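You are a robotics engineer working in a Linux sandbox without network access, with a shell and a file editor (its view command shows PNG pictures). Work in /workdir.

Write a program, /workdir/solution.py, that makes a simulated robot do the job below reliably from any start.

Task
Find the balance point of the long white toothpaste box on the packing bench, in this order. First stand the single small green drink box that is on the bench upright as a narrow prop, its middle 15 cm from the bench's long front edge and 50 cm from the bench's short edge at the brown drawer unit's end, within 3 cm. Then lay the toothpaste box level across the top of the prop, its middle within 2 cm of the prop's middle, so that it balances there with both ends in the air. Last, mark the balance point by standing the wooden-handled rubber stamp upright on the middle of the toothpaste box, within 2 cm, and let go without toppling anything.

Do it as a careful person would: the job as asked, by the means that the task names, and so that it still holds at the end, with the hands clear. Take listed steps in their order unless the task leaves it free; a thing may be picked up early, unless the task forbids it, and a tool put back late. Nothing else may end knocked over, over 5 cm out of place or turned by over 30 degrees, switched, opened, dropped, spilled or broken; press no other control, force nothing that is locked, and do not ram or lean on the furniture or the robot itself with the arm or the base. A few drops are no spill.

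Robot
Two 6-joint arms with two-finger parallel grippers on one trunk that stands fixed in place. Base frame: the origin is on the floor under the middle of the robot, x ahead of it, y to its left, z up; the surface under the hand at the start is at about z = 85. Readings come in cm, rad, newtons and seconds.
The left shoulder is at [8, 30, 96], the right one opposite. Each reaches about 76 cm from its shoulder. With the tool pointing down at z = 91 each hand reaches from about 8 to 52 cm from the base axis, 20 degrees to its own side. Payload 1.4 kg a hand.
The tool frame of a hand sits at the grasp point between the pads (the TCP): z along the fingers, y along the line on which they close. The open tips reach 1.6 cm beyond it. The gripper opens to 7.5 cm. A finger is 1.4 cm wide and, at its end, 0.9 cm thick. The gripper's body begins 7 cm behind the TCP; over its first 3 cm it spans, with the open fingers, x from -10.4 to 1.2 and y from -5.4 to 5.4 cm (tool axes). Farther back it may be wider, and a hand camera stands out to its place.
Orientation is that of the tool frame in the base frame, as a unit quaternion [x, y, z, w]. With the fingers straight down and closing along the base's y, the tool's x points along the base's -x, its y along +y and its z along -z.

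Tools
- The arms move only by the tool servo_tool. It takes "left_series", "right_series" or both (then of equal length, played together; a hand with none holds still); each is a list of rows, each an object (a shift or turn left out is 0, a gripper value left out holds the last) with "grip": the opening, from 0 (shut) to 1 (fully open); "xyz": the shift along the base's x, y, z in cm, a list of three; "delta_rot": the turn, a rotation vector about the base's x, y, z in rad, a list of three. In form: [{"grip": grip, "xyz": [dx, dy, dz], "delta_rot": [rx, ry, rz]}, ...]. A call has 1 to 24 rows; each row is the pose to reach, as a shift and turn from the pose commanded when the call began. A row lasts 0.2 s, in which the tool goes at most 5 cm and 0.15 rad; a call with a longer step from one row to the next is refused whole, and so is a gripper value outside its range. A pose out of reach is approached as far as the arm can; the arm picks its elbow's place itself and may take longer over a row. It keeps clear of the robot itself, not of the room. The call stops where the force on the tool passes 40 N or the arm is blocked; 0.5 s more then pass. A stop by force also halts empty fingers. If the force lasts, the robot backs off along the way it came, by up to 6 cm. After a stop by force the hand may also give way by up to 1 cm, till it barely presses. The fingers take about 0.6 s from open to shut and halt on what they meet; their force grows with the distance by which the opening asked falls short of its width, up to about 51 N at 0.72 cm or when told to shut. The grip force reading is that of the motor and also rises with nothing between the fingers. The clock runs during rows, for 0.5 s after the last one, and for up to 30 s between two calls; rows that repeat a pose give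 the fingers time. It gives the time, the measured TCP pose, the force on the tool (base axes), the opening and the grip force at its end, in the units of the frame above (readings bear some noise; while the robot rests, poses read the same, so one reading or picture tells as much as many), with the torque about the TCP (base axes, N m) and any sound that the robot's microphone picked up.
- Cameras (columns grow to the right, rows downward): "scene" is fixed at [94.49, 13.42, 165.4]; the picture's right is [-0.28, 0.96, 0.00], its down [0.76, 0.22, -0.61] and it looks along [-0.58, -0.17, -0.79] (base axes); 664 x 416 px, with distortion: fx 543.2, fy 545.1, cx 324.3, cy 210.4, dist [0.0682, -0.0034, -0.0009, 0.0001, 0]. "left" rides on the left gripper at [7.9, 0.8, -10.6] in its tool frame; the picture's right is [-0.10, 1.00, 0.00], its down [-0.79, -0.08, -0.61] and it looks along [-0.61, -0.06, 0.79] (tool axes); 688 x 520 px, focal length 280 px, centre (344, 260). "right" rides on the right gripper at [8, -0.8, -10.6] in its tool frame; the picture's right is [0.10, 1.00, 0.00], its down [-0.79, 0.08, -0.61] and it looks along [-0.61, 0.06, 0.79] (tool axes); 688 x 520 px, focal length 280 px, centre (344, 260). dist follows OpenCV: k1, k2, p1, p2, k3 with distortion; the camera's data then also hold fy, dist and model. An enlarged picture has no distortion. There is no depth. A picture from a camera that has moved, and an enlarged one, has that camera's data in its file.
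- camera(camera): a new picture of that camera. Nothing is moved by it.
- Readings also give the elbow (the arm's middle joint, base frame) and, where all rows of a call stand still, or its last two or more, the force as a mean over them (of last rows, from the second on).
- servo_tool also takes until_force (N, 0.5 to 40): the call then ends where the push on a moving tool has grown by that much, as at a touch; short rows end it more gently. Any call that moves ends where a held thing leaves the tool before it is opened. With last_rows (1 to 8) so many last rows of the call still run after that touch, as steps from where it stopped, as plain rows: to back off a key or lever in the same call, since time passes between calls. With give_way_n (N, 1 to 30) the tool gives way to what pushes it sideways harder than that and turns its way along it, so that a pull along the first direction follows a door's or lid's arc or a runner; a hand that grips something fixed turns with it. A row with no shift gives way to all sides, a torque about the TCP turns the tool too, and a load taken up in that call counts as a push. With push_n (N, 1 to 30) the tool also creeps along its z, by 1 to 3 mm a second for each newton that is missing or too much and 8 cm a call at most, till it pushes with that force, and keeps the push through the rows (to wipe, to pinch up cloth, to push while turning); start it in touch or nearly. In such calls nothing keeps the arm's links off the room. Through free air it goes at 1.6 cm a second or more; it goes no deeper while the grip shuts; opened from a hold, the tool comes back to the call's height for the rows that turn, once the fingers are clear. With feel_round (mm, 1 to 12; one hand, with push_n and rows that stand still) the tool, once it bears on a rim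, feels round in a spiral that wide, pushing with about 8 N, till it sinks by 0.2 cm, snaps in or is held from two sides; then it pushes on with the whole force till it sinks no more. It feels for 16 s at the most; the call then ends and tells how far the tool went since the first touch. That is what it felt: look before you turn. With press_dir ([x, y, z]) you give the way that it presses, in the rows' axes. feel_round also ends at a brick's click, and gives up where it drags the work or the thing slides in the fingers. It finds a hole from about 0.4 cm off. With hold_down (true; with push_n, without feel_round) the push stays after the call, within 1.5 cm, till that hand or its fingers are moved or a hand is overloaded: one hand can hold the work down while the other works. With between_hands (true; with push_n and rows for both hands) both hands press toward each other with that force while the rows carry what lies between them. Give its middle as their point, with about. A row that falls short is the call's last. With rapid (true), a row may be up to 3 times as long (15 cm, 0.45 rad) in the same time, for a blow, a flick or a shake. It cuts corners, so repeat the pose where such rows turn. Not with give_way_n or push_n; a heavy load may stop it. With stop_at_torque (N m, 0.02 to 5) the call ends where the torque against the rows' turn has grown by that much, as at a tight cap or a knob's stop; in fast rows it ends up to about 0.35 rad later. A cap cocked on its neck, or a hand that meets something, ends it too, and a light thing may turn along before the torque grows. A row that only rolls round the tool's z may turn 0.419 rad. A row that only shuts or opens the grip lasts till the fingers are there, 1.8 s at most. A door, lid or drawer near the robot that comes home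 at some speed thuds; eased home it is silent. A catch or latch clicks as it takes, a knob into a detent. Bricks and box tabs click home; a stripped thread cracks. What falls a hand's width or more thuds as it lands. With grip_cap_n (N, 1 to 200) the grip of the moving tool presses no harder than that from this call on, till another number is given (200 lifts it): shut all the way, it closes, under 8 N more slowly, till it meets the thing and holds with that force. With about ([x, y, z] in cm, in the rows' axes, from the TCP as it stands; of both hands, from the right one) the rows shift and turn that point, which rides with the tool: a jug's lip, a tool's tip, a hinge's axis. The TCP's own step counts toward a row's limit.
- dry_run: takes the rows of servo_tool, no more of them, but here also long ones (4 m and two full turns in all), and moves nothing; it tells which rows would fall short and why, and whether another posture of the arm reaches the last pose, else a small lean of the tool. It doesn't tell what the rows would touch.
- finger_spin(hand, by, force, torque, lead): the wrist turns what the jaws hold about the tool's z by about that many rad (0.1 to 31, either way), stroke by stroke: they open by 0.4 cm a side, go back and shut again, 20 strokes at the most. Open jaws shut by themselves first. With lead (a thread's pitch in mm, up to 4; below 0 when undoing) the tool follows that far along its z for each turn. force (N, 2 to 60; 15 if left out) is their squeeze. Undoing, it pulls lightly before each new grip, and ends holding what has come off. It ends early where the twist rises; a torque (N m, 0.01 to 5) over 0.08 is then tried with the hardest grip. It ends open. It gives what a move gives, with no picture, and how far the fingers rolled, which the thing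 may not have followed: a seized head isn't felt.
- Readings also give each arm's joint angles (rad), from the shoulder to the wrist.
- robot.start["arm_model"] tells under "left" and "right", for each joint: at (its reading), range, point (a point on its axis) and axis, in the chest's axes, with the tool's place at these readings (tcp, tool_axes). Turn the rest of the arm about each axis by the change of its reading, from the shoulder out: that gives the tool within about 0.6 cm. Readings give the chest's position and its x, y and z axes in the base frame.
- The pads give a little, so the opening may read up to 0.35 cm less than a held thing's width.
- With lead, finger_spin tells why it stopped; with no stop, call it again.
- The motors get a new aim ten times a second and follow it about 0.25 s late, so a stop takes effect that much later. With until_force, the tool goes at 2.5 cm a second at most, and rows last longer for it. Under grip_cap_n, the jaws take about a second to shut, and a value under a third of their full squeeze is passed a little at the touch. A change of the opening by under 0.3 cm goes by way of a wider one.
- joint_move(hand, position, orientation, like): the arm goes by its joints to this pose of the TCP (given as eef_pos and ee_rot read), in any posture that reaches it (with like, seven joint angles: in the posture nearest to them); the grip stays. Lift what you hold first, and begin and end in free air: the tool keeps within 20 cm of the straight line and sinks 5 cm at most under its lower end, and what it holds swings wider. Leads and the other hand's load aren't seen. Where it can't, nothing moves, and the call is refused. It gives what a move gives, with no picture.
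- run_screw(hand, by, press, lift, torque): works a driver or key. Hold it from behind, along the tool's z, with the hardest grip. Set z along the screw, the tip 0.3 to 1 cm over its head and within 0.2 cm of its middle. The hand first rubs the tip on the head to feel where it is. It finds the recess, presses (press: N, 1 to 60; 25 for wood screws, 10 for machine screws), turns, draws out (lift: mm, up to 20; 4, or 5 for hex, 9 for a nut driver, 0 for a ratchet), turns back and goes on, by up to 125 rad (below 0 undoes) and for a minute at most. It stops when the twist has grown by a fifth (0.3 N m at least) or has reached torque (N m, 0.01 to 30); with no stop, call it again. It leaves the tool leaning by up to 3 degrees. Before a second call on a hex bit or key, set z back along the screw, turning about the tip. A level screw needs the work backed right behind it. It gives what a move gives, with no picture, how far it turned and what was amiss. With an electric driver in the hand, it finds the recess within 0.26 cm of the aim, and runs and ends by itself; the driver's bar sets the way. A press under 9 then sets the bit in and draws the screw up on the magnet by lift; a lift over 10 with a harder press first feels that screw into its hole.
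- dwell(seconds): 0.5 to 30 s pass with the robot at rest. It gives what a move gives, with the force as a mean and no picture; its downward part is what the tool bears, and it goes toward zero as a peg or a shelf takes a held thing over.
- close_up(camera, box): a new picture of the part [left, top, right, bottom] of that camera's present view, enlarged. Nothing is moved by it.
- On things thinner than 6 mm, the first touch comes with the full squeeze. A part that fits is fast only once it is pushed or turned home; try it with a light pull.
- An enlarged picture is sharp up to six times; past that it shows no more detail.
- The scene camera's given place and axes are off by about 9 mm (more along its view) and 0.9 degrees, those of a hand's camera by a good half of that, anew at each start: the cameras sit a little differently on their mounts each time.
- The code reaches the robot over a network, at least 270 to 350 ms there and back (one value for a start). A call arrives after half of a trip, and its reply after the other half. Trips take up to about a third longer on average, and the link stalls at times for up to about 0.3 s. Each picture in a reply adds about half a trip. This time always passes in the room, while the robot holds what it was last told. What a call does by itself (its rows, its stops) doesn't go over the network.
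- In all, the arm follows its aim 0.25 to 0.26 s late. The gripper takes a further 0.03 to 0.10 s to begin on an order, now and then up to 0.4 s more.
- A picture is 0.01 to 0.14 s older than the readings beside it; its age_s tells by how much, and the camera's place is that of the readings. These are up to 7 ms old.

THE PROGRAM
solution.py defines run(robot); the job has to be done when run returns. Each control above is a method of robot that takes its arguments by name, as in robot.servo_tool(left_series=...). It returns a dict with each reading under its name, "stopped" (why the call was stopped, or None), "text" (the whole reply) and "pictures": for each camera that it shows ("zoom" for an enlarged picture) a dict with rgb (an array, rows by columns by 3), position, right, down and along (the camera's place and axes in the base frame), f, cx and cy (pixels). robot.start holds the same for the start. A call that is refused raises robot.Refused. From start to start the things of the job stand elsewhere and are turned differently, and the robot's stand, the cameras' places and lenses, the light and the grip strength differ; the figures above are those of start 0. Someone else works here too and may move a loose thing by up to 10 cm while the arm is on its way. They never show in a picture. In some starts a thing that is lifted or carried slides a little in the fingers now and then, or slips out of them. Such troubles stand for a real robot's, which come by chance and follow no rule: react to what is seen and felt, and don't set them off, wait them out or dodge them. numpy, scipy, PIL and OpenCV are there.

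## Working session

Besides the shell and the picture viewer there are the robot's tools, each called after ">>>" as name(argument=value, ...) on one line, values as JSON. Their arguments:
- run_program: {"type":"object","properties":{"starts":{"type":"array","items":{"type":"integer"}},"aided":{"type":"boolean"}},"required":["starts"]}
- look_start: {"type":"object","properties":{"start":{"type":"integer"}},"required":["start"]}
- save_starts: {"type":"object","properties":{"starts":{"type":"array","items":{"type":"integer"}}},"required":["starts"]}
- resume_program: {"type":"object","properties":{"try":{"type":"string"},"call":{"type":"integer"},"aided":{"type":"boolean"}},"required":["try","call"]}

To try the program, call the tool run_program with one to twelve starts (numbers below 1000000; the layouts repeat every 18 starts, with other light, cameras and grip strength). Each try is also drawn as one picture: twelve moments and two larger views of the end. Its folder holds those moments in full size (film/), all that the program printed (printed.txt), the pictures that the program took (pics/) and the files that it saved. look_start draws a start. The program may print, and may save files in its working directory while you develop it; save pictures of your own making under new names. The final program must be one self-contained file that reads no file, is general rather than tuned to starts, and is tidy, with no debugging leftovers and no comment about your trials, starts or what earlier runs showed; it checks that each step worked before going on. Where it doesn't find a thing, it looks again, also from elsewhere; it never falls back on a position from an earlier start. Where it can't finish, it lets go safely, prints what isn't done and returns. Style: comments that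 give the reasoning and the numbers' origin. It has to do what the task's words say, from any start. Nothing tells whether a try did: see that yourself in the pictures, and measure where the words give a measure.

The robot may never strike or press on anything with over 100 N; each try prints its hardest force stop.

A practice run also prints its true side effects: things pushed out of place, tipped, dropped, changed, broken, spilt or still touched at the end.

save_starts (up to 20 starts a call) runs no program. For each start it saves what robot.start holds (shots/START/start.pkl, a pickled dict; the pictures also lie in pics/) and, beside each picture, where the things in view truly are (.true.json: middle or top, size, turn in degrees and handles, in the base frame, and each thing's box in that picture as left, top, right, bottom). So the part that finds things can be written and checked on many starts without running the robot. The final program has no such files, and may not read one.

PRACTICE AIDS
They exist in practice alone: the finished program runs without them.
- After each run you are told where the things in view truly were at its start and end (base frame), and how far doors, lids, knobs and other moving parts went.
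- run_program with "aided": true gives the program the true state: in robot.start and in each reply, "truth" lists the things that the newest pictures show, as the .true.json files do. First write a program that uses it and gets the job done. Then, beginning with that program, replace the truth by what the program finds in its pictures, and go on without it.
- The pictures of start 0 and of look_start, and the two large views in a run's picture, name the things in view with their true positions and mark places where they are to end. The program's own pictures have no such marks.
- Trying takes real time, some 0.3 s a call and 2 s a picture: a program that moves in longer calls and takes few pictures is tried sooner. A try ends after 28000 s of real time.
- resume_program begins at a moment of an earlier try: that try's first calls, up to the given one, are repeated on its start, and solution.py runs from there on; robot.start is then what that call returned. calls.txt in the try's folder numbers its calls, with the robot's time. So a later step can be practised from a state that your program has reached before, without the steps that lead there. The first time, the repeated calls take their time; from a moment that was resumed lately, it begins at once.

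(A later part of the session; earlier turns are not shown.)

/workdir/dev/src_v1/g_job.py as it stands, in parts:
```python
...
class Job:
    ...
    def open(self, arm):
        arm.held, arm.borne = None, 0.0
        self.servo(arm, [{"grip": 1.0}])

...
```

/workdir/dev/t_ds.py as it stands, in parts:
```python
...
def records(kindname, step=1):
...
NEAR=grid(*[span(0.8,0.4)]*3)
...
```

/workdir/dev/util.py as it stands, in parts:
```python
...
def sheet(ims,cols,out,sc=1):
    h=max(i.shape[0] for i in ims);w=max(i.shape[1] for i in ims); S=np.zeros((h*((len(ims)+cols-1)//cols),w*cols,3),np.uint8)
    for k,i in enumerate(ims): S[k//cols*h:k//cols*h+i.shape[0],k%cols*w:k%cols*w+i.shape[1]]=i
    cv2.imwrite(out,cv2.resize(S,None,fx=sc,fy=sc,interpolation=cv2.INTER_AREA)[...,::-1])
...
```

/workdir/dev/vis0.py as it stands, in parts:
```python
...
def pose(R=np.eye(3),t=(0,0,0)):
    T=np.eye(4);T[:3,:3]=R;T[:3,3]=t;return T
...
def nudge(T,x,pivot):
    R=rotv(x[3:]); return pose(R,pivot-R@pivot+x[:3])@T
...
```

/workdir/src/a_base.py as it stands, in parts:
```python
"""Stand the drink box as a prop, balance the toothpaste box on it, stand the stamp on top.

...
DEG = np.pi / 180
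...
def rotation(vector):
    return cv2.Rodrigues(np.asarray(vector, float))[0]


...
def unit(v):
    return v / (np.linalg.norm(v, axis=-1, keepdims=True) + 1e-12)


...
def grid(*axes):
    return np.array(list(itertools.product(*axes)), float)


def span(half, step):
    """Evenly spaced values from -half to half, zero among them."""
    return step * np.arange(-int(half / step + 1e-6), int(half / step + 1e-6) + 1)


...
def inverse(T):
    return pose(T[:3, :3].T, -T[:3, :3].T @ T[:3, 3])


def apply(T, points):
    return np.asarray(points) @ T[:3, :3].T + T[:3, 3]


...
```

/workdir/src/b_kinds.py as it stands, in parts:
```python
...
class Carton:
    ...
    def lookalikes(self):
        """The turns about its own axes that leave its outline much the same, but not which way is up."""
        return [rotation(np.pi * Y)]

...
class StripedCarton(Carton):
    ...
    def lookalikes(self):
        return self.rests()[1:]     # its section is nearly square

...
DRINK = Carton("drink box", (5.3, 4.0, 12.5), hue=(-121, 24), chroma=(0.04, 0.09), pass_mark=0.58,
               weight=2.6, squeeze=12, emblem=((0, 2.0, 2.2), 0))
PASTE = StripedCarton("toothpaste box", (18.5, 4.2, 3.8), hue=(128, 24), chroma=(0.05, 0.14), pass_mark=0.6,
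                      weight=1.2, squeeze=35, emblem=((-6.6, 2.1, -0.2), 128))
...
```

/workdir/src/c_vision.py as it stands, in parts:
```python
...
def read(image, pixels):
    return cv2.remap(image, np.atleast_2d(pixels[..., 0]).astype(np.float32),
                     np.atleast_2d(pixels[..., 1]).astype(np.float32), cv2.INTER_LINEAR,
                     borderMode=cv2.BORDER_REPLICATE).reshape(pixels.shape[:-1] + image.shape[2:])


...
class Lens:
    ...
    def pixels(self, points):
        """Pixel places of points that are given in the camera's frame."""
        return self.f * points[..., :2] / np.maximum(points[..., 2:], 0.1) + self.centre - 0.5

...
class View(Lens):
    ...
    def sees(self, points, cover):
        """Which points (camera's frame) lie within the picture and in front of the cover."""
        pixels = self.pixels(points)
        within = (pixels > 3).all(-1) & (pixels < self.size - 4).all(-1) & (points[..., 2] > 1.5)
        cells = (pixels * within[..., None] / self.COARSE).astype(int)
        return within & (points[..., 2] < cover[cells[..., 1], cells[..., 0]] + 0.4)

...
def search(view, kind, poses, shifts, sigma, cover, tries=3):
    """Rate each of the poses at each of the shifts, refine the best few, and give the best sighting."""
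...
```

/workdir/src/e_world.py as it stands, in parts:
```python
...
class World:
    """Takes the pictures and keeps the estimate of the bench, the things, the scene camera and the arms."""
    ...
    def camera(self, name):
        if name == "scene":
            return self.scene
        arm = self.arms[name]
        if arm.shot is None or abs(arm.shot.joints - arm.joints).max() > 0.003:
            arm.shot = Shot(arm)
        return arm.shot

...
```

View /workdir/view/ov.png

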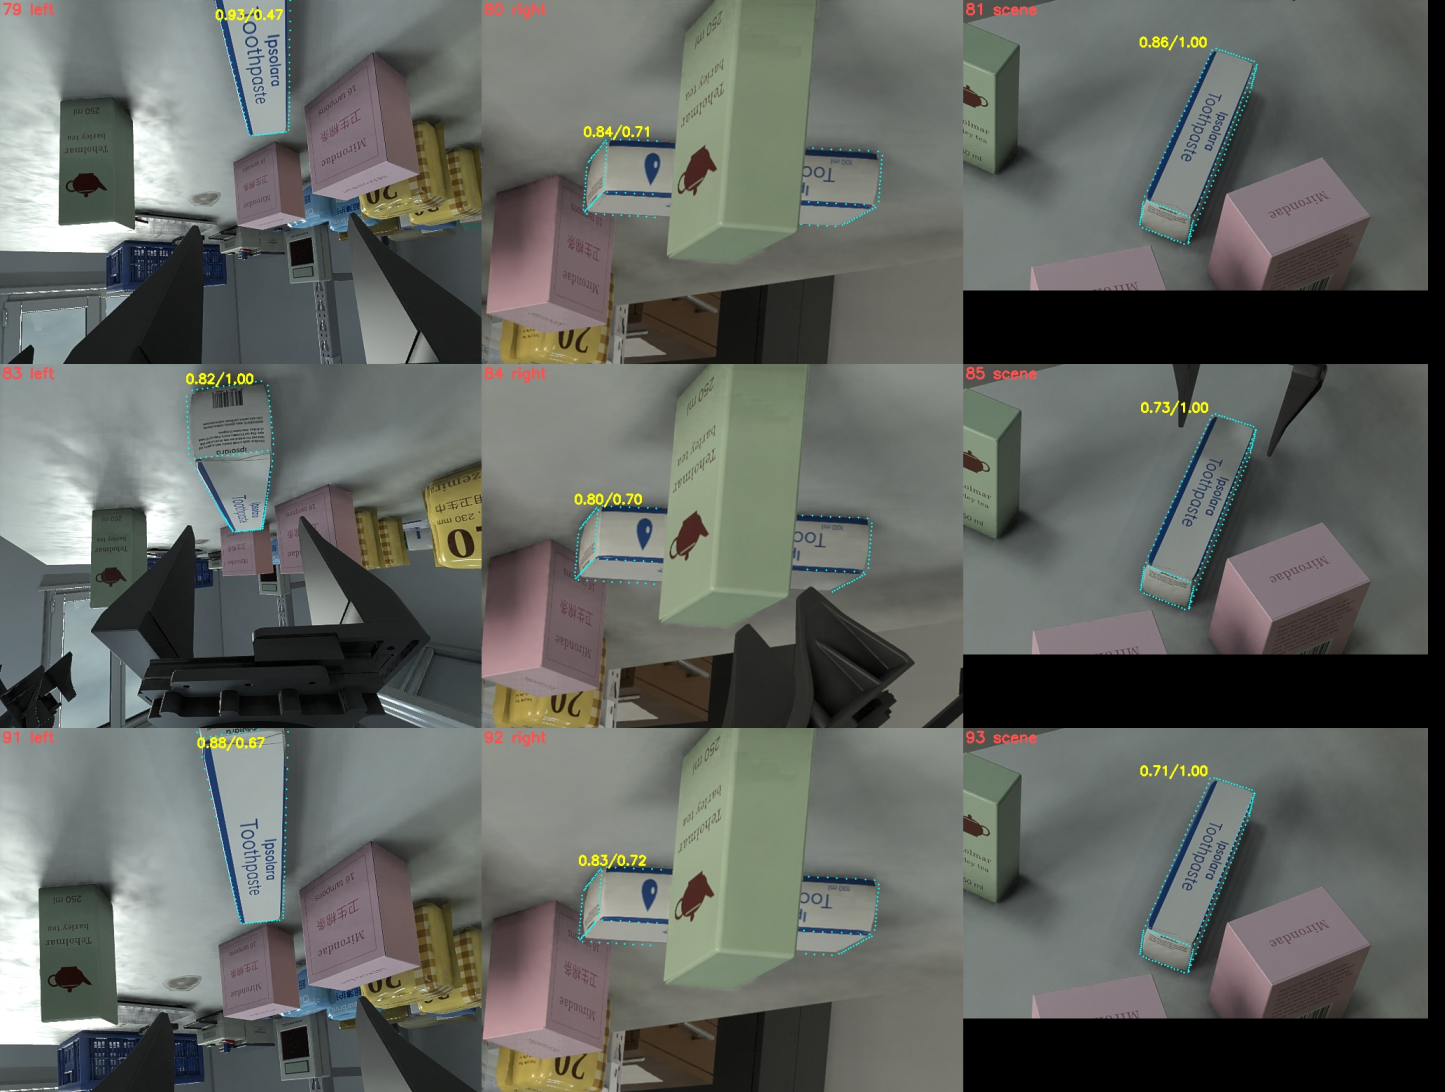

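```bash
cd /workdir/dev && export OMP_NUM_THREADS=1 OPENBLAS_NUM_THREADS=1; cat > t_emb.py <<'E'
from t_ds import *
def solid(kind, T, views, covers, k=5, rx=0.8, rz=0.5):
    place, hue = kind.emblem
    xs, zs = span(rx, 0.1), span(rz, 0.1)
    patch, contrasts = grid(xs, [0], zs) + place, []
    for (view, cover), side in itertools.product(zip(views, covers), (-1, 1)):
        relative = inverse(view.camera.pose()) @ T
        points = apply(relative, np.array([patch * [side, side, 1], patch * [-side, side, -1]]))
        if -side * relative[:3, 1] @ unit(relative[:3, 3]) > 0.35 and view.sees(points, cover).all():
            tint = (read(view.colour, view.pixels(points)) @ [0, np.cos(hue * DEG), np.sin(hue * DEG)]).reshape(2, len(xs), len(zs))
            printed, plain = np.lib.stride_tricks.sliding_window_view(tint, (k, k), (1, 2)).min((3, 4)).max((1, 2))
            contrasts.append(printed - plain)
    return np.mean(contrasts) if contrasts else 0.0
name=sys.argv[1]; kind={'toothpaste box':PASTE,'drink box':DRINK}[name]
F={'old':emblem_shows,'k5':solid,'k4':lambda *a:solid(*a,k=4),'k3':lambda *a:solid(*a,k=3),'k4w':lambda *a:solid(*a,k=4,rx=1.0,rz=0.6)}
R={k:[] for k in F}; rng=np.random.default_rng(0)
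for f,r,T,vs in records(name, int(sys.argv[2])):
    if r['held']: continue
    views=[v[1] for v in vs]; covers=[v[2] for v in vs]
    ss=[s for s in (search(v,kind,[T],NEAR,World.SLACK,c) for v,c in zip(views,covers)) if s.good]
    if not ss: continue
    B=max(ss,key=lambda s:s.merit).node.pose()
    if B[2,2]<0: B=B@pose(rotation(np.pi*Y))
    for T1 in (B, nudge(B,rng.normal(size=3)*[.3,.3,.15])):
        for k,fn in F.items(): R[k].append([fn(kind,T1@pose(t),views,covers) for t in [np.eye(3)]+kind.lookalikes()])
for k,v in R.items():
    a=np.array(v); m=a[:,1:].max(1)-a[:,0]; vis=a[:,0]!=0
    print('%-4s n%d seen %d'%(k,len(a),vis.sum()),'true',np.percentile(a[vis,0],[0,2,10,25,50,90]),'wrong-true',np.percentile(m,[50,75,90,98,100]),'max |other|',np.percentile(abs(a[:,1::2]).max(1),[90,98,100]) if a.shape[1]>2 else '')
E
(python t_emb.py "drink box" 2 > /tmp/e_d.txt 2>&1 &); python t_emb.py "toothpaste box" 1; cat /tmp/e_d.txt
```

```text
old  n122 seen 47 true [-0.15 -0.12 -0.09 -0.06  0.02  0.42] wrong-true [0.01 0.02 0.13 0.23 0.32] max |other| [0.04 0.33 0.63]
k5   n122 seen 43 true [-0.04 -0.03 -0.02 -0.01  0.02  0.65] wrong-true [0.01 0.01 0.03 0.12 0.81] max |other| [0.04 0.42 0.82]
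k4   n122 seen 43 true [-0.05 -0.04 -0.02 -0.01  0.2   0.77] wrong-true [0.   0.01 0.04 0.1  0.89] max |other| [0.04 0.52 0.95]
k3   n122 seen 43 true [-0.11 -0.08 -0.05  0.01  0.37  0.79] wrong-true [0.   0.01 0.05 0.18 0.96] max |other| [0.05 0.6  0.98]
k4w  n122 seen 40 true [-0.08 -0.05 -0.02  0.19  0.37  0.77] wrong-true [0.   0.01 0.02 0.13 0.94] max |other| [0.04 0.54 0.94]
old  n52 seen 36 true [0.02 0.1  0.19 0.3  0.39 0.75] wrong-true [-0.63  0.    0.    0.    0.  ] max |other| 
k5   n52 seen 33 true [0.2  0.21 0.3  0.38 0.4  0.82] wrong-true [-0.68  0.    0.    0.    0.  ] max |other| 
k4   n52 seen 33 true [0.19 0.23 0.3  0.38 0.41 0.86] wrong-true [-0.71  0.    0.    0.    0.  ] max |other| 
k3   n52 seen 33 true [0.19 0.23 0.31 0.38 0.4  0.89] wrong-true [-0.72  0.    0.    0.    0.  ] max |other| 
k4w  n52 seen 32 true [0.19 0.23 0.31 0.38 0.42 0.88] wrong-true [-0.72  0.    0.    0.    0.  ] max |other| 
```

```bash
cd /workdir/dev && export OMP_NUM_THREADS=1 OPENBLAS_NUM_THREADS=1; cat > t_face.py <<'E'
from t_ds import *
kind=PASTE; out={1:[],-1:[]}
xs=np.arange(-10,10,.04); zs=np.arange(2.4,-2.4,-.04); XX,ZZ=np.meshgrid(xs,zs)
for f,r,T,vs in records('toothpaste box',1):
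    for nm,v,c in vs:
        rel=inverse(v.camera.pose())@T
        for side in (1,-1):
            cosv=-side*rel[:3,1]@unit(rel[:3,3])
            if cosv<0.6: continue
            s=search(v,kind,[T],NEAR,World.SLACK,c)
            if s.score<0.75 or s.share<0.7: continue
            P=apply(inverse(v.camera.pose())@s.node.pose(),np.dstack([XX,0*XX+side*2.1,ZZ]))
            im=read(v.rgb,v.pixels(P)).copy()
            for x in range(-9,10): cv2.line(im,(int((x+10)/.04),0),(int((x+10)/.04),8 if x else 16),(255,255,0))
            cv2.putText(im,'%s %s %d %+d'%(f[4:],nm[0],r['n'],side),(190,118),0,.4,(255,255,0))
            out[side].append((f,im))
ims=[]
pick=lambda L:[L[i][1] for i in np.linspace(0,len(L)-1,8).astype(int)]
print({k:len(v) for k,v in out.items()})
for a,b in zip(pick(out[1]),pick(out[-1])): ims+=[a,b]
sheet(ims,2,'/workdir/view/a.png')
E
python t_face.py
```

```text
{1: 27, -1: 16}
```

View /workdir/view/a.png

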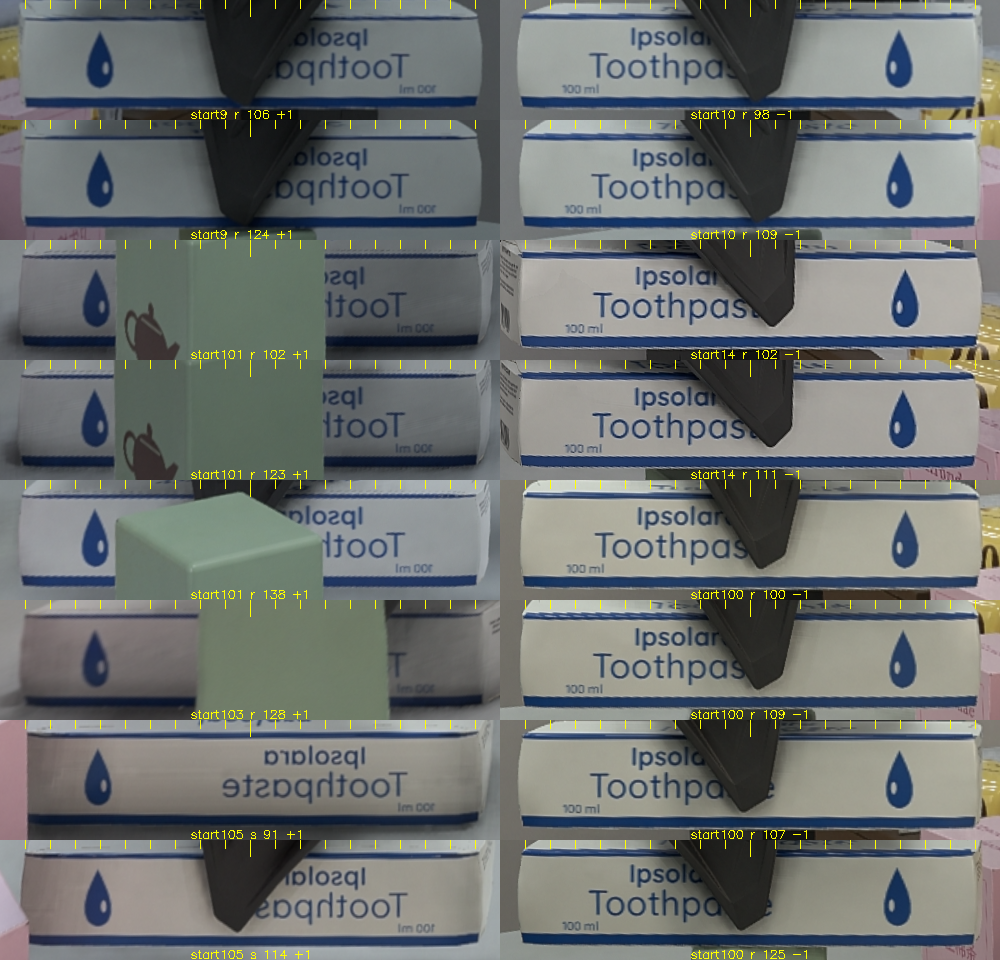

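```bash
cd /workdir/dev && export OMP_NUM_THREADS=1 OPENBLAS_NUM_THREADS=1; sed -i 's/^R={k:\[\] for k in F}/PASTE.emblem=((-6.05,2.1,0.0),128)\nR={k:[] for k in F}/' t_emb.py && sed -i 's/^        for k,fn in F.items(): R\[k\].append(\(.*\))$/&\n        if max(R["k4"][-1][1:])-R["k4"][-1][0]>0.08: print(f,r["n"],r["truth"].get("tilt"),r["truth"]["centre"],np.round(R["k4"][-1],2))/' t_emb.py && python t_emb.py "toothpaste box" 1
```

```text
014_start101 88 0 [50.1, 17.2, 86.9] [ 0.   -0.17  0.    0.17]
014_start101 119 0 [50.6, 26.0, 86.9] [-0.01 -0.09  0.01  0.09]
014_start101 132 0 [50.6, 26.0, 86.9] [ 0.   -0.79  0.    0.79]
old  n122 seen 47 true [-0.11 -0.1  -0.06 -0.    0.07  0.54] wrong-true [0.   0.01 0.03 0.19 0.34] max |other| [0.03 0.15 0.34]
k5   n122 seen 37 true [-0.03 -0.01 -0.    0.2   0.48  0.68] wrong-true [0.   0.01 0.01 0.07 0.08] max |other| [0.04 0.11 0.31]
k4   n122 seen 37 true [-0.03 -0.02  0.03  0.34  0.57  0.76] wrong-true [0.   0.01 0.01 0.08 0.79] max |other| [0.04 0.35 0.79]
k3   n122 seen 37 true [0.02 0.03 0.13 0.53 0.59 0.78] wrong-true [0.   0.01 0.01 0.09 0.84] max |other| [0.04 0.38 0.84]
k4w  n122 seen 31 true [0.11 0.13 0.29 0.5  0.59 0.77] wrong-true [0.   0.01 0.01 0.05 0.75] max |other| [0.04 0.4  0.75]
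```

```bash
cd /workdir/dev && export OMP_NUM_THREADS=1 OPENBLAS_NUM_THREADS=1; python - <<'E'
s=open('t_emb.py').read()
s=s.replace("if -side * relative[:3, 1] @ unit(relative[:3, 3]) > 0.35 and view.sees(points, cover).all():","if (-side * unit(points) @ relative[:3, 1] > 0.35).all() and view.sees(points, cover).all():")
s=s.replace("F={'old':emblem_shows,'k5':solid,'k4':lambda *a:solid(*a,k=4),'k3':lambda *a:solid(*a,k=3),'k4w':lambda *a:solid(*a,k=4,rx=1.0,rz=0.6)}","F={'k4':lambda *a:solid(*a,k=4,rx=1.0,rz=0.5),'k3':lambda *a:solid(*a,k=3,rx=.9,rz=.4),'k3w':lambda *a:solid(*a,k=3,rx=1.0,rz=.5)}")
open('t_emb.py','w').write(s)
E
(python t_emb.py "drink box" 1 > /tmp/e_d.txt 2>&1 &); python t_emb.py "toothpaste box" 1; sleep 20; cat /tmp/e_d.txt
```

```text
014_start101 88 0 [50.1, 17.2, 86.9] [ 0.   -0.37  0.    0.37]
k4   n122 seen 31 true [0.02 0.1  0.28 0.53 0.58 0.77] wrong-true [0.   0.   0.01 0.01 0.37] max |other| [0.01 0.24 0.37]
k3   n122 seen 32 true [0.02 0.08 0.38 0.54 0.65 0.79] wrong-true [0.   0.   0.01 0.01 0.37] max |other| [0.01 0.23 0.37]
k3w  n122 seen 31 true [0.16 0.31 0.48 0.57 0.65 0.78] wrong-true [0.   0.   0.01 0.01 0.1 ] max |other| [0.01 0.16 0.25]
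k4   n98 seen 62 true [0.2  0.28 0.3  0.36 0.39 0.65] wrong-true [-0.66  0.    0.    0.    0.  ] max |other| 
k3   n98 seen 63 true [0.19 0.27 0.29 0.36 0.39 0.65] wrong-true [-0.67  0.    0.    0.    0.  ] max |other| 
k3w  n98 seen 62 true [0.23 0.27 0.29 0.37 0.39 0.65] wrong-true [-0.69  0.    0.    0.    0.  ] max |other| 
```

```bash
cd /workdir && wc -l src/*.py && cat src/a_base.py src/b_kinds.py
```

```text
  183 src/a_base.py
  231 src/b_kinds.py
  261 src/c_vision.py
  140 src/d_arm.py
  339 src/e_world.py
  214 src/f_plan.py
  411 src/g_job.py
 1779 total
"""Stand the drink box as a prop, balance the toothpaste box on it, stand the stamp on top.

Units are cm and rad; a pose is a 4 x 4 matrix in the base frame unless its name says otherwise.

The arms' readings and the cameras' given places are off by more than the job allows, so all that
is seen goes into one least-squares estimate (World): outlines of known size are fitted to the
pictures, and the things' poses, the scene camera's error and the arms' joint offsets are solved
together. The job itself is a loop: look, take the first step that does not hold yet, plan it, do it.
"""
import itertools
from collections import namedtuple
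from contextlib import suppress

import cv2
import numpy as np
from scipy.spatial import ConvexHull

BENCH_Z = 85.0                      # the surface under the hands, from the robot's description
FROM_FRONT, FROM_END = 15.0, 50.0   # the prop's place, from the task
OPEN = 7.5                          # the gripper's full opening
HANDS = ("left", "right")
X, Y, Z = np.eye(3)
DEG = np.pi / 180


# ---------------------------------------------------------------------------------- geometry

def rotation(vector):
    return cv2.Rodrigues(np.asarray(vector, float))[0]


def rotvec(matrix):
    return cv2.Rodrigues(np.ascontiguousarray(matrix))[0].ravel()


def unit(v):
    return v / (np.linalg.norm(v, axis=-1, keepdims=True) + 1e-12)


def wrap(angle):
    return (angle + np.pi) % (2 * np.pi) - np.pi


def ramp(value, low, high):
    return np.clip((value - low) / (high - low), 0, 1)


def grid(*axes):
    return np.array(list(itertools.product(*axes)), float)


def span(half, step):
    """Evenly spaced values from -half to half, zero among them."""
    return step * np.arange(-int(half / step + 1e-6), int(half / step + 1e-6) + 1)


def pose(turn=np.eye(3), place=(0, 0, 0)):
    T = np.eye(4)
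    T[:3, :3], T[:3, 3] = turn, place
    return T


def inverse(T):
    return pose(T[:3, :3].T, -T[:3, :3].T @ T[:3, 3])


def apply(T, points):
    return np.asarray(points) @ T[:3, :3].T + T[:3, 3]


def nudge(T, shift=(0, 0, 0), turn=(0, 0, 0)):
    """T shifted, and turned about its own origin; both in base axes."""
    return pose(rotation(turn) @ T[:3, :3], T[:3, 3] + shift)


def twists_about(point):
    """Maps a small (shift, turn about point) to the same motion as (shift, turn about the origin)."""
    M = np.eye(6)
    M[:3, 3:] = np.cross(point, np.eye(3)).T
    return M


def lean(T):
    """Angle of a pose's z axis from the vertical."""
    return np.arccos(np.clip(T[2, 2], -1, 1))


def aside(a, b):
    """Horizontal distance between two poses."""
    return np.linalg.norm(a[:2, 3] - b[:2, 3])


def apart(a, b):
    """Distance and angle between two poses."""
    return np.linalg.norm(a[:3, 3] - b[:3, 3]), np.linalg.norm(rotvec(a[:3, :3] @ b[:3, :3].T))


def off_by(a, b, lever):
    """The distance between two poses, or what the turn between them makes at `lever` cm if that is more."""
    return max(np.multiply(apart(a, b), (1, lever)))


def tool_pose(point, heading, tilt):
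    """The fingers close along a level line and point `tilt` from straight down toward `heading`."""
    return pose(rotation(heading * Z) @ rotation(-tilt * Y) @ np.diag([-1.0, 1.0, -1.0]), point)


class Solid:
    """A convex body: its corners, and planes [n, d] with n . p + d <= 0 inside."""

    def __init__(self, corners, planes=None):
        self.corners = np.asarray(corners, float)
        self.planes = np.unique(ConvexHull(corners).equations.round(6), axis=0) if planes is None else planes

    @staticmethod
    def box(size, middle=(0, 0, 0)):
        half, normals = np.divide(size, 2), np.vstack([np.eye(3), -np.eye(3)])
        corners = grid(*[(-h, h) for h in half]) + middle
        return Solid(corners, np.c_[normals, -np.tile(half, 2) - normals @ np.asarray(middle, float)])

    @staticmethod
    def bar(a, b, width):
        along = unit(b - a)
        across = unit(np.cross(along, Z + 0.01 * X))
        frame = pose(np.c_[along, across, np.cross(along, across)], (a + b) / 2)
        return Solid.box((np.linalg.norm(b - a) + width, width, width)).at(frame)

    def at(self, T):
        return Solid(apply(T, self.corners), self.planes @ inverse(T))

    def skin(self, step=1.5):
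        """Points about `step` apart all over the surface."""
        points = []
        for triangle in self.corners[ConvexHull(self.corners).simplices]:
            n = int(np.linalg.norm(triangle - np.roll(triangle, 1, 0), axis=1).max() / step * 2) + 1
            points += [np.array([i, j, n - i - j]) @ triangle / n for i in range(n + 1) for j in range(n + 1 - i)]
        points = np.vstack([self.corners, points])
        return np.vstack([self.corners, points[np.unique((points / step).round(), axis=0, return_index=True)[1]]])

    def entry(self, eye, rays):
        """How many ray lengths from the eye each ray enters the solid; infinite where it misses."""
        slope = rays @ self.planes[:, :3].T
        crossing = -(self.planes[:, :3] @ eye + self.planes[:, 3]) / np.where(abs(slope) < 1e-9, 1e-9, slope)
        enter = np.where(slope <= -1e-9, crossing, -np.inf).max(-1)
        leave = np.where(slope > -1e-9, crossing, np.inf).min(-1)
        return np.where((enter < leave) & (leave > 0), enter, np.inf)


def distances(points, solids):
    """Lower bounds of the distances from the solids (rows) to the points (columns); below zero inside."""
    if not solids:
        return np.full((1, len(points)), np.inf)
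    planes = np.vstack([solid.planes for solid in solids])
    firsts = np.cumsum([0] + [len(solid.planes) for solid in solids[:-1]])
    return np.maximum.reduceat(planes[:, :3] @ points.T + planes[:, 3:], firsts)


class Unknown:
    """Numbers to be estimated, expected near zero with the spread `sigma`."""

    def __init__(self, sigma):
        self.sigma = np.array(sigma, float)
        self.x = np.zeros(len(self.sigma))


class Node(Unknown):
    """An estimated pose: a first guess, and an unknown shift and turn from it."""

    def __init__(self, guess, sigma):
        super().__init__(sigma)
        self.guess = guess

    def pose(self):
        return nudge(self.guess, self.x[:3], self.x[3:])

    def motions(self):
        """Each unknown that the pose hangs on, with the motion that it gives to the pose."""
        return [(self, twists_about(self.guess[:3, 3] + self.x[:3]))]


def spread(sideways, up, tilt, yaw):
    return [sideways, sideways, up, tilt * DEG, tilt * DEG, yaw * DEG]


# ------------------------------------------------------------------------ what things look like

# What an eye should see of a thing, in the thing's frame: points on its edges with the edges' directions;
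# the outward direction where the thing's own colour ends at that edge (else zero); and points that
# should (inside) and should not (outside) have that colour.
Marks = namedtuple("Marks", "points along outward inside outside")


def box_marks(size, eye, step, middle=np.zeros(3)):
    """Edge points of a box with their directions and, on its silhouette, outward directions."""
    half, eye = np.divide(size, 2), eye - middle
    rows = []
    for a, signs in itertools.product(range(3), itertools.product((-1, 1), repeat=2)):
        others = [k for k in range(3) if k != a]
        faces_seen = np.sum(signs * eye[others] > half[others])
        if faces_seen:
            # The edges are rounded by 1 to 2 mm, so they show slightly inside the box, and not at its corners.
            points = np.zeros((max(3, int(size[a] / step)), 3))
            points[:, a] = np.linspace(-1, 1, len(points)) * (half[a] - 0.35)
            points[:, others] = signs * (half[others] - 0.05)
            along = np.tile(np.eye(3)[a], (len(points), 1))
            outward = unit(np.cross(along, points - eye))
            outward *= np.sign(outward[:, others] @ signs)[:, None] * (faces_seen == 1)
            rows.append(np.hstack([points + middle, along, outward]))
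    return np.hsplit(np.vstack(rows), 3) if rows else [np.zeros((0, 3))] * 3


def face_points(size, eye, shares, middle=np.zeros(3), axes=range(3)):
    """Points on the faces that the eye sees; `shares` gives their places along each axis, from -1 to 1."""
    half, eye = np.divide(size, 2), eye - middle
    faces = [grid(*[[np.sign(eye[a])] if k == a else shares[k] for k in range(3)]) * half + middle
             for a in axes if abs(eye[a]) - half[a] > 0.2 * np.linalg.norm(eye)]
    return np.vstack(faces) if faces else np.zeros((0, 3))


class Carton:
    """A box of one colour, standing on its x-y face.

    Colours are given as hue (direction, degrees) and chroma (length) of (log R/G, log B/G) relative to the
    bench's grey, which cancels each camera's brightness and colour cast. `hue` is (middle, half width) and
    `chroma` the range over which the colour goes from doubtful to certain, both read off the cameras' pictures.
    An outline is believed if it scores above `pass_mark`. `emblem` is the place and hue of a print on the +y face;
    it is repeated on the -y face, and tells which way up the box is.
    """
    yaw_step = 9 * DEG      # a step of the search moves a corner by about 0.5 cm
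    period = np.pi          # the yaw after which its looks repeat
    colour_reach = 0.0      # how far from an inside point its colour may lie
    flat = True             # the pads turn it square to themselves as they shut
    swivel = 3 * DEG        # how far its weight may turn it about the line they close on
    twins = [np.eye(3)]     # the turns that keep the same way up and hardly change its looks

    def __init__(self, name, size, hue, chroma, pass_mark, weight=0.0, squeeze=0.0, emblem=None):
        self.name, self.size, self.hue, self.chroma, self.pass_mark = name, np.array(size), hue, chroma, pass_mark
        self.weight, self.squeeze, self.emblem = weight, squeeze, emblem
        self.solids = self.body()
        self.skin = np.vstack([solid.skin() for solid in self.solids])

    def body(self):
        return [Solid.box(self.size)]

    def rests(self):
        """The turns, apart from yaw, in which it can rest on a level surface; the proper one first."""
        return [np.eye(3), rotation(np.pi / 2 * Y), rotation(np.pi / 2 * Y) @ rotation(np.pi / 2 * Z)]

    def outlines(self):
        """For each way of resting, the turns to be tried in a search."""
        return [[rotation(yaw * Z) @ turn for yaw in np.arange(0, self.period, self.yaw_step)] for turn in self.rests()]

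    def lookalikes(self):
        """The turns about its own axes that leave its outline much the same, but not which way is up."""
        return [rotation(np.pi * Y)]

    def grips(self, turn):
        """Where to take it when it is turned so: points and closing lines in its own frame, widths and costs."""
        # Above the middle, so that it hangs upright by itself and the hand's camera stays clear of the bench.
        # Across its narrow side, the open fingers have the more room.
        return [(height * Z, np.eye(3)[k], self.size[k], 1.0 - k) for k in (0, 1) if abs(turn[2, k]) < 0.3
                for height in ([2.5] if abs(turn[2, 2]) > 0.7 else [2.5, 0.5])]

    def drop(self, turn):
        """How far the lowest point lies below the middle."""
        return -(self.skin @ turn[2, :3]).min()

    def likeness(self, colour):
        a, b = colour[..., 1], colour[..., 2]
        off_hue = abs(wrap(np.arctan2(b, a) - self.hue[0] * DEG)) / DEG
        return ramp(np.hypot(a, b), *self.chroma) * ramp(-off_hue, -1.5 * self.hue[1], -self.hue[1])

    def marks(self, eye):
        points, along, outward = box_marks(self.size, eye, 0.5)
        inside = face_points(self.size, eye, [(-0.7, 0, 0.7), (-0.7, 0, 0.7), np.linspace(-0.88, 0.88, 6)])
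        return Marks(points, along, outward, inside, (points + 0.7 * outward)[outward.any(1)][::2])


class StripedCarton(Carton):
    """A long white box, told from the pale bench by a blue stripe along one edge of its top and of each side."""
    yaw_step, period, colour_reach = 4 * DEG, 2 * np.pi, 0.2
    twins = [np.eye(3), rotation(np.pi * Z)]
    STRIPES = [(Z, -Y), (Y, -Z), (-Y, -Z)]      # each printed face, and the way across it to its stripe (5 mm wide)

    def rests(self):
        return [rotation(k * np.pi / 2 * X) for k in range(4)]

    def lookalikes(self):
        return self.rests()[1:]     # its section is nearly square

    def grips(self, turn):
        # Best at its middle, where its weight does not turn it in the fingers.
        return [(x * X, np.eye(3)[k], self.size[k], abs(x)) for k in (1, 2) if abs(turn[2, k]) < 0.3
                for x in (0, -2, 2, -5.5, 5.5)]

    def marks(self, eye):
        (points, along, outward), ends = box_marks(self.size, eye, 0.6), box_marks(self.size, eye, 0.3)
        long, short = along[:, 0] > 0, ends[1][:, 0] == 0
        white = face_points(self.size, eye, [(-0.9, -0.7, 0.7, 0.9), (0,), (0,)], axes=(1, 2))
        inside, outside = [points[:0]], [(points + 0.9 * outward)[long & outward.any(1)][::4], white]
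        blue_ends = np.zeros_like(points)
        for face, across in self.STRIPES:
            if (eye - face * self.size / 2) @ face > 0.22 * np.linalg.norm(eye):
                blue_ends[long & (points @ face > 0) & (points @ across > 0)] = across
                # Only the ends of a stripe tell where the box lies lengthwise, so the points crowd there.
                middle = (face + across) * self.size / 2 - 0.25 * across
                inside.append(middle + np.outer(np.outer((-1, 1), (1, 3, 5, 6.5, 7.3, 7.8, 8.3, 8.8)), X))
                outside.append(middle + np.outer(np.outer((-1, 1), np.linspace(9.9, 11.4, 8)), X))
        return Marks(np.vstack([points[long], ends[0][short]]), np.vstack([along[long], ends[1][short]]),
                     np.vstack([blue_ends[long], 0 * ends[2][short]]), np.vstack(inside), np.vstack(outside))


class Stamp(Carton):
    """A wooden block on a rubber plate, with a turned handle; measured on enlarged side views."""
    yaw_step, period = 12 * DEG, 2 * np.pi
    flat, swivel = False, 1 * DEG       # held by its round knob, and too light to turn there
    BLOCK, BLOCK_MIDDLE = np.array([6.1, 3.1, 1.7]), np.array([0, 0, -2.7])
    HANDLE = np.array([(0.86, -1.85), (0.72, -0.7), (0.69, -0.1), (0.86, 0.5), (1.26, 1.3), (1.49, 2.0), (1.5, 2.5),
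                       (1.3, 3.1), (0.8, 3.58), (0.05, 3.88)])     # (radius, height above the stamp's middle)
    KNOB = np.array([0, 0, 2.25])

    def body(self):
        ring = np.array([(np.cos(a), np.sin(a)) for a in np.arange(8) * np.pi / 4])
        neck, knob = [Solid(np.vstack([np.c_[r * ring, np.full(8, z)] for r, z in self.HANDLE[rows]]))
                      for rows in ([0, 2], [2, 5, 7, 9])]
        return [Solid.box((6.2, 3.2, 2.05), (0, 0, -2.875)), neck, knob]

    def rests(self):
        # Upright; on the block's long side, the handle level; on the block's end, tipped till the knob touches.
        return [np.eye(3), rotation(np.pi / 2 * Y) @ rotation(np.pi / 2 * Z), rotation(111 * DEG * Y)]

    def lookalikes(self):
        return []

    def grips(self, turn):
        # The knob is round, so any level line across the handle will do.
        lines = [rotation(angle * Z) @ X for angle in np.arange(0, 180, 15) * DEG]
        return [(self.KNOB, line, 2 * self.HANDLE[:, 0].max(), 0.0) for line in lines if abs(turn[2] @ line) < 0.15]

    def marks(self, eye):
        block = box_marks(self.BLOCK, eye, 0.35, self.BLOCK_MIDDLE)
        rim = block[2].any(1)
        # The handle's silhouette: on each circle of its profile, where the surface normal is square to the view.
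        shares = np.linspace(0, 1, 3, endpoint=False)[:, None, None] + 1 / 6
        r, z = (self.HANDLE[:-1] + shares * np.diff(self.HANDLE, axis=0)).reshape(-1, 2).T
        dr, dz = np.tile(np.diff(self.HANDLE, axis=0), (3, 1)).T
        cosine = (r - dr / dz * (z - eye[2])) / (np.hypot(*eye[:2]) + 1e-6)
        r, z, dr, dz, cosine = [np.tile(v[abs(cosine) < 1], 2) for v in (r, z, dr, dz, cosine)]
        angle = np.arctan2(eye[1], eye[0]) + np.repeat([1, -1], len(r) // 2) * np.arccos(cosine)
        radial = np.c_[np.cos(angle), np.sin(angle), 0 * angle]
        handle, normal = r[:, None] * radial + z[:, None] * Z, unit(dz[:, None] * radial - dr[:, None] * Z)
        points = np.vstack([block[0][rim], handle])
        along = np.vstack([block[1][rim], unit(np.cross(normal, handle - eye))])
        outward = np.vstack([block[2][rim], normal])
        # Wood in front of wood shows no edge: keep the points just beside which the view passes the stamp by.
        free = np.all([np.isinf(s.entry(eye, points + 0.3 * outward - eye)) for s in self.solids[1:]], axis=0)
        free[rim.sum():] &= np.isinf(self.solids[0].entry(eye, (handle + 0.2 * normal - eye)))
        points, along, outward = points[free], along[free], outward[free]
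        knob = self.KNOB + 1.4 * unit(eye - self.KNOB) + grid(*[(-0.6, 0.6)] * 3)
        neck = np.outer([-1.2, -0.4, 0.4, 1.1], Z) + 0.7 * unit(eye * [1, 1, 0])
        faces = face_points(self.BLOCK, eye, [(-0.8, -0.4, 0.4, 0.8), (-0.6, 0.6), (0.4,)], self.BLOCK_MIDDLE)
        # The knob counts twice: it is plain wood from every side, whereas the block bears a label.
        return Marks(points, along, outward, np.vstack([knob, knob, neck, faces]), (points + 0.6 * outward)[::2])


class OpenFingers:
    """The two open fingers as their own hand's camera sees them, in the tool frame."""
    colour_reach, pass_mark = 0.0, 0.5
    # One finger's silhouette, traced in hand-camera pictures: back edge, tip, outer edge; y from the pad's face.
    TRACE = np.array([(-3.77, 0, -3.1), (-0.99, -0.02, 0.92), (0.32, -0.02, 1.6), (0.66, 0.22, 1.58),
                      (0.88, 0.6, -1.54), (0.94, 1.4, -3.58), (1.0, 2.03, -5.28)])

    def likeness(self, colour):
        return ramp(-colour[..., 0], 0.3, 0.6)      # the fingers are less than half as bright as the bench

    def marks(self, eye):
        rows = []
        for side, (a, b, n) in itertools.product((-1, 1), zip(self.TRACE, self.TRACE[1:], (12, 6, 3, 8, 6, 4))):
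            points = (a + np.outer((np.arange(n) + 0.5) / n, b - a) + OPEN / 2 * Y) * [1, side, 1]
            along = np.tile(unit((b - a) * [1, side, 1]), (n, 1))
            rows.append(np.hstack([points, along, side * unit(np.cross(along, points - eye))]))
        points, along, outward = np.hsplit(np.vstack(rows), 3)
        return Marks(points, along, outward, points - 0.15 * outward, points + 0.25 * outward)


class BenchEdge:
    """One edge of the bench's top: a line through its frame's origin, of which a stretch is looked at."""
    colour_reach, pass_mark = 0.0, 0.45

    def __init__(self, along, stretch):
        self.along, self.stretch = along, stretch

    def likeness(self, colour):
        return np.zeros(colour.shape[:-1], np.float32)

    def marks(self, _eye):
        points = np.outer(np.arange(*self.stretch, 0.7), self.along)
        return Marks(points, np.tile(self.along, (len(points), 1)), 0 * points, points[:0], points[:0])


# Sizes are measured on enlarged pictures, weights (N) from the arm's sag. The drink box is soft: it is
# squeezed flatter by 2 mm at a grip of 11 N and dents at the full one. The other two are stiff.
# A true outline scores about 0.7 to 0.9; each pass mark lies between that and what a misplaced outline scores.
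DRINK = Carton("drink box", (5.3, 4.0, 12.5), hue=(-121, 24), chroma=(0.04, 0.09), pass_mark=0.58,
               weight=2.6, squeeze=12, emblem=((0, 2.0, 2.2), 0))
PASTE = StripedCarton("toothpaste box", (18.5, 4.2, 3.8), hue=(128, 24), chroma=(0.05, 0.14), pass_mark=0.6,
                      weight=1.2, squeeze=35, emblem=((-6.6, 2.1, -0.2), 128))
STAMP = Stamp("stamp", (6.2, 3.2, 7.8), hue=(-48, 12), chroma=(0.14, 0.26), pass_mark=0.53, weight=0.4, squeeze=25)
# The nearest of the other goods. Two of them stand side by side, and an outline across both can score 0.6.
PINK = Carton("pink box", (8.5, 5.8, 10.0), hue=(18, 24), chroma=(0.05, 0.10), pass_mark=0.68)
FINGERS = OpenFingers()
# The robot faces the bench's front edge; seen from there, the brown drawer unit stands off the left end.
FRONT_EDGE, END_EDGE = BenchEdge(Y, (-48, 44)), BenchEdge(X, (2 - FROM_FRONT, 36 - FROM_FRONT))
```

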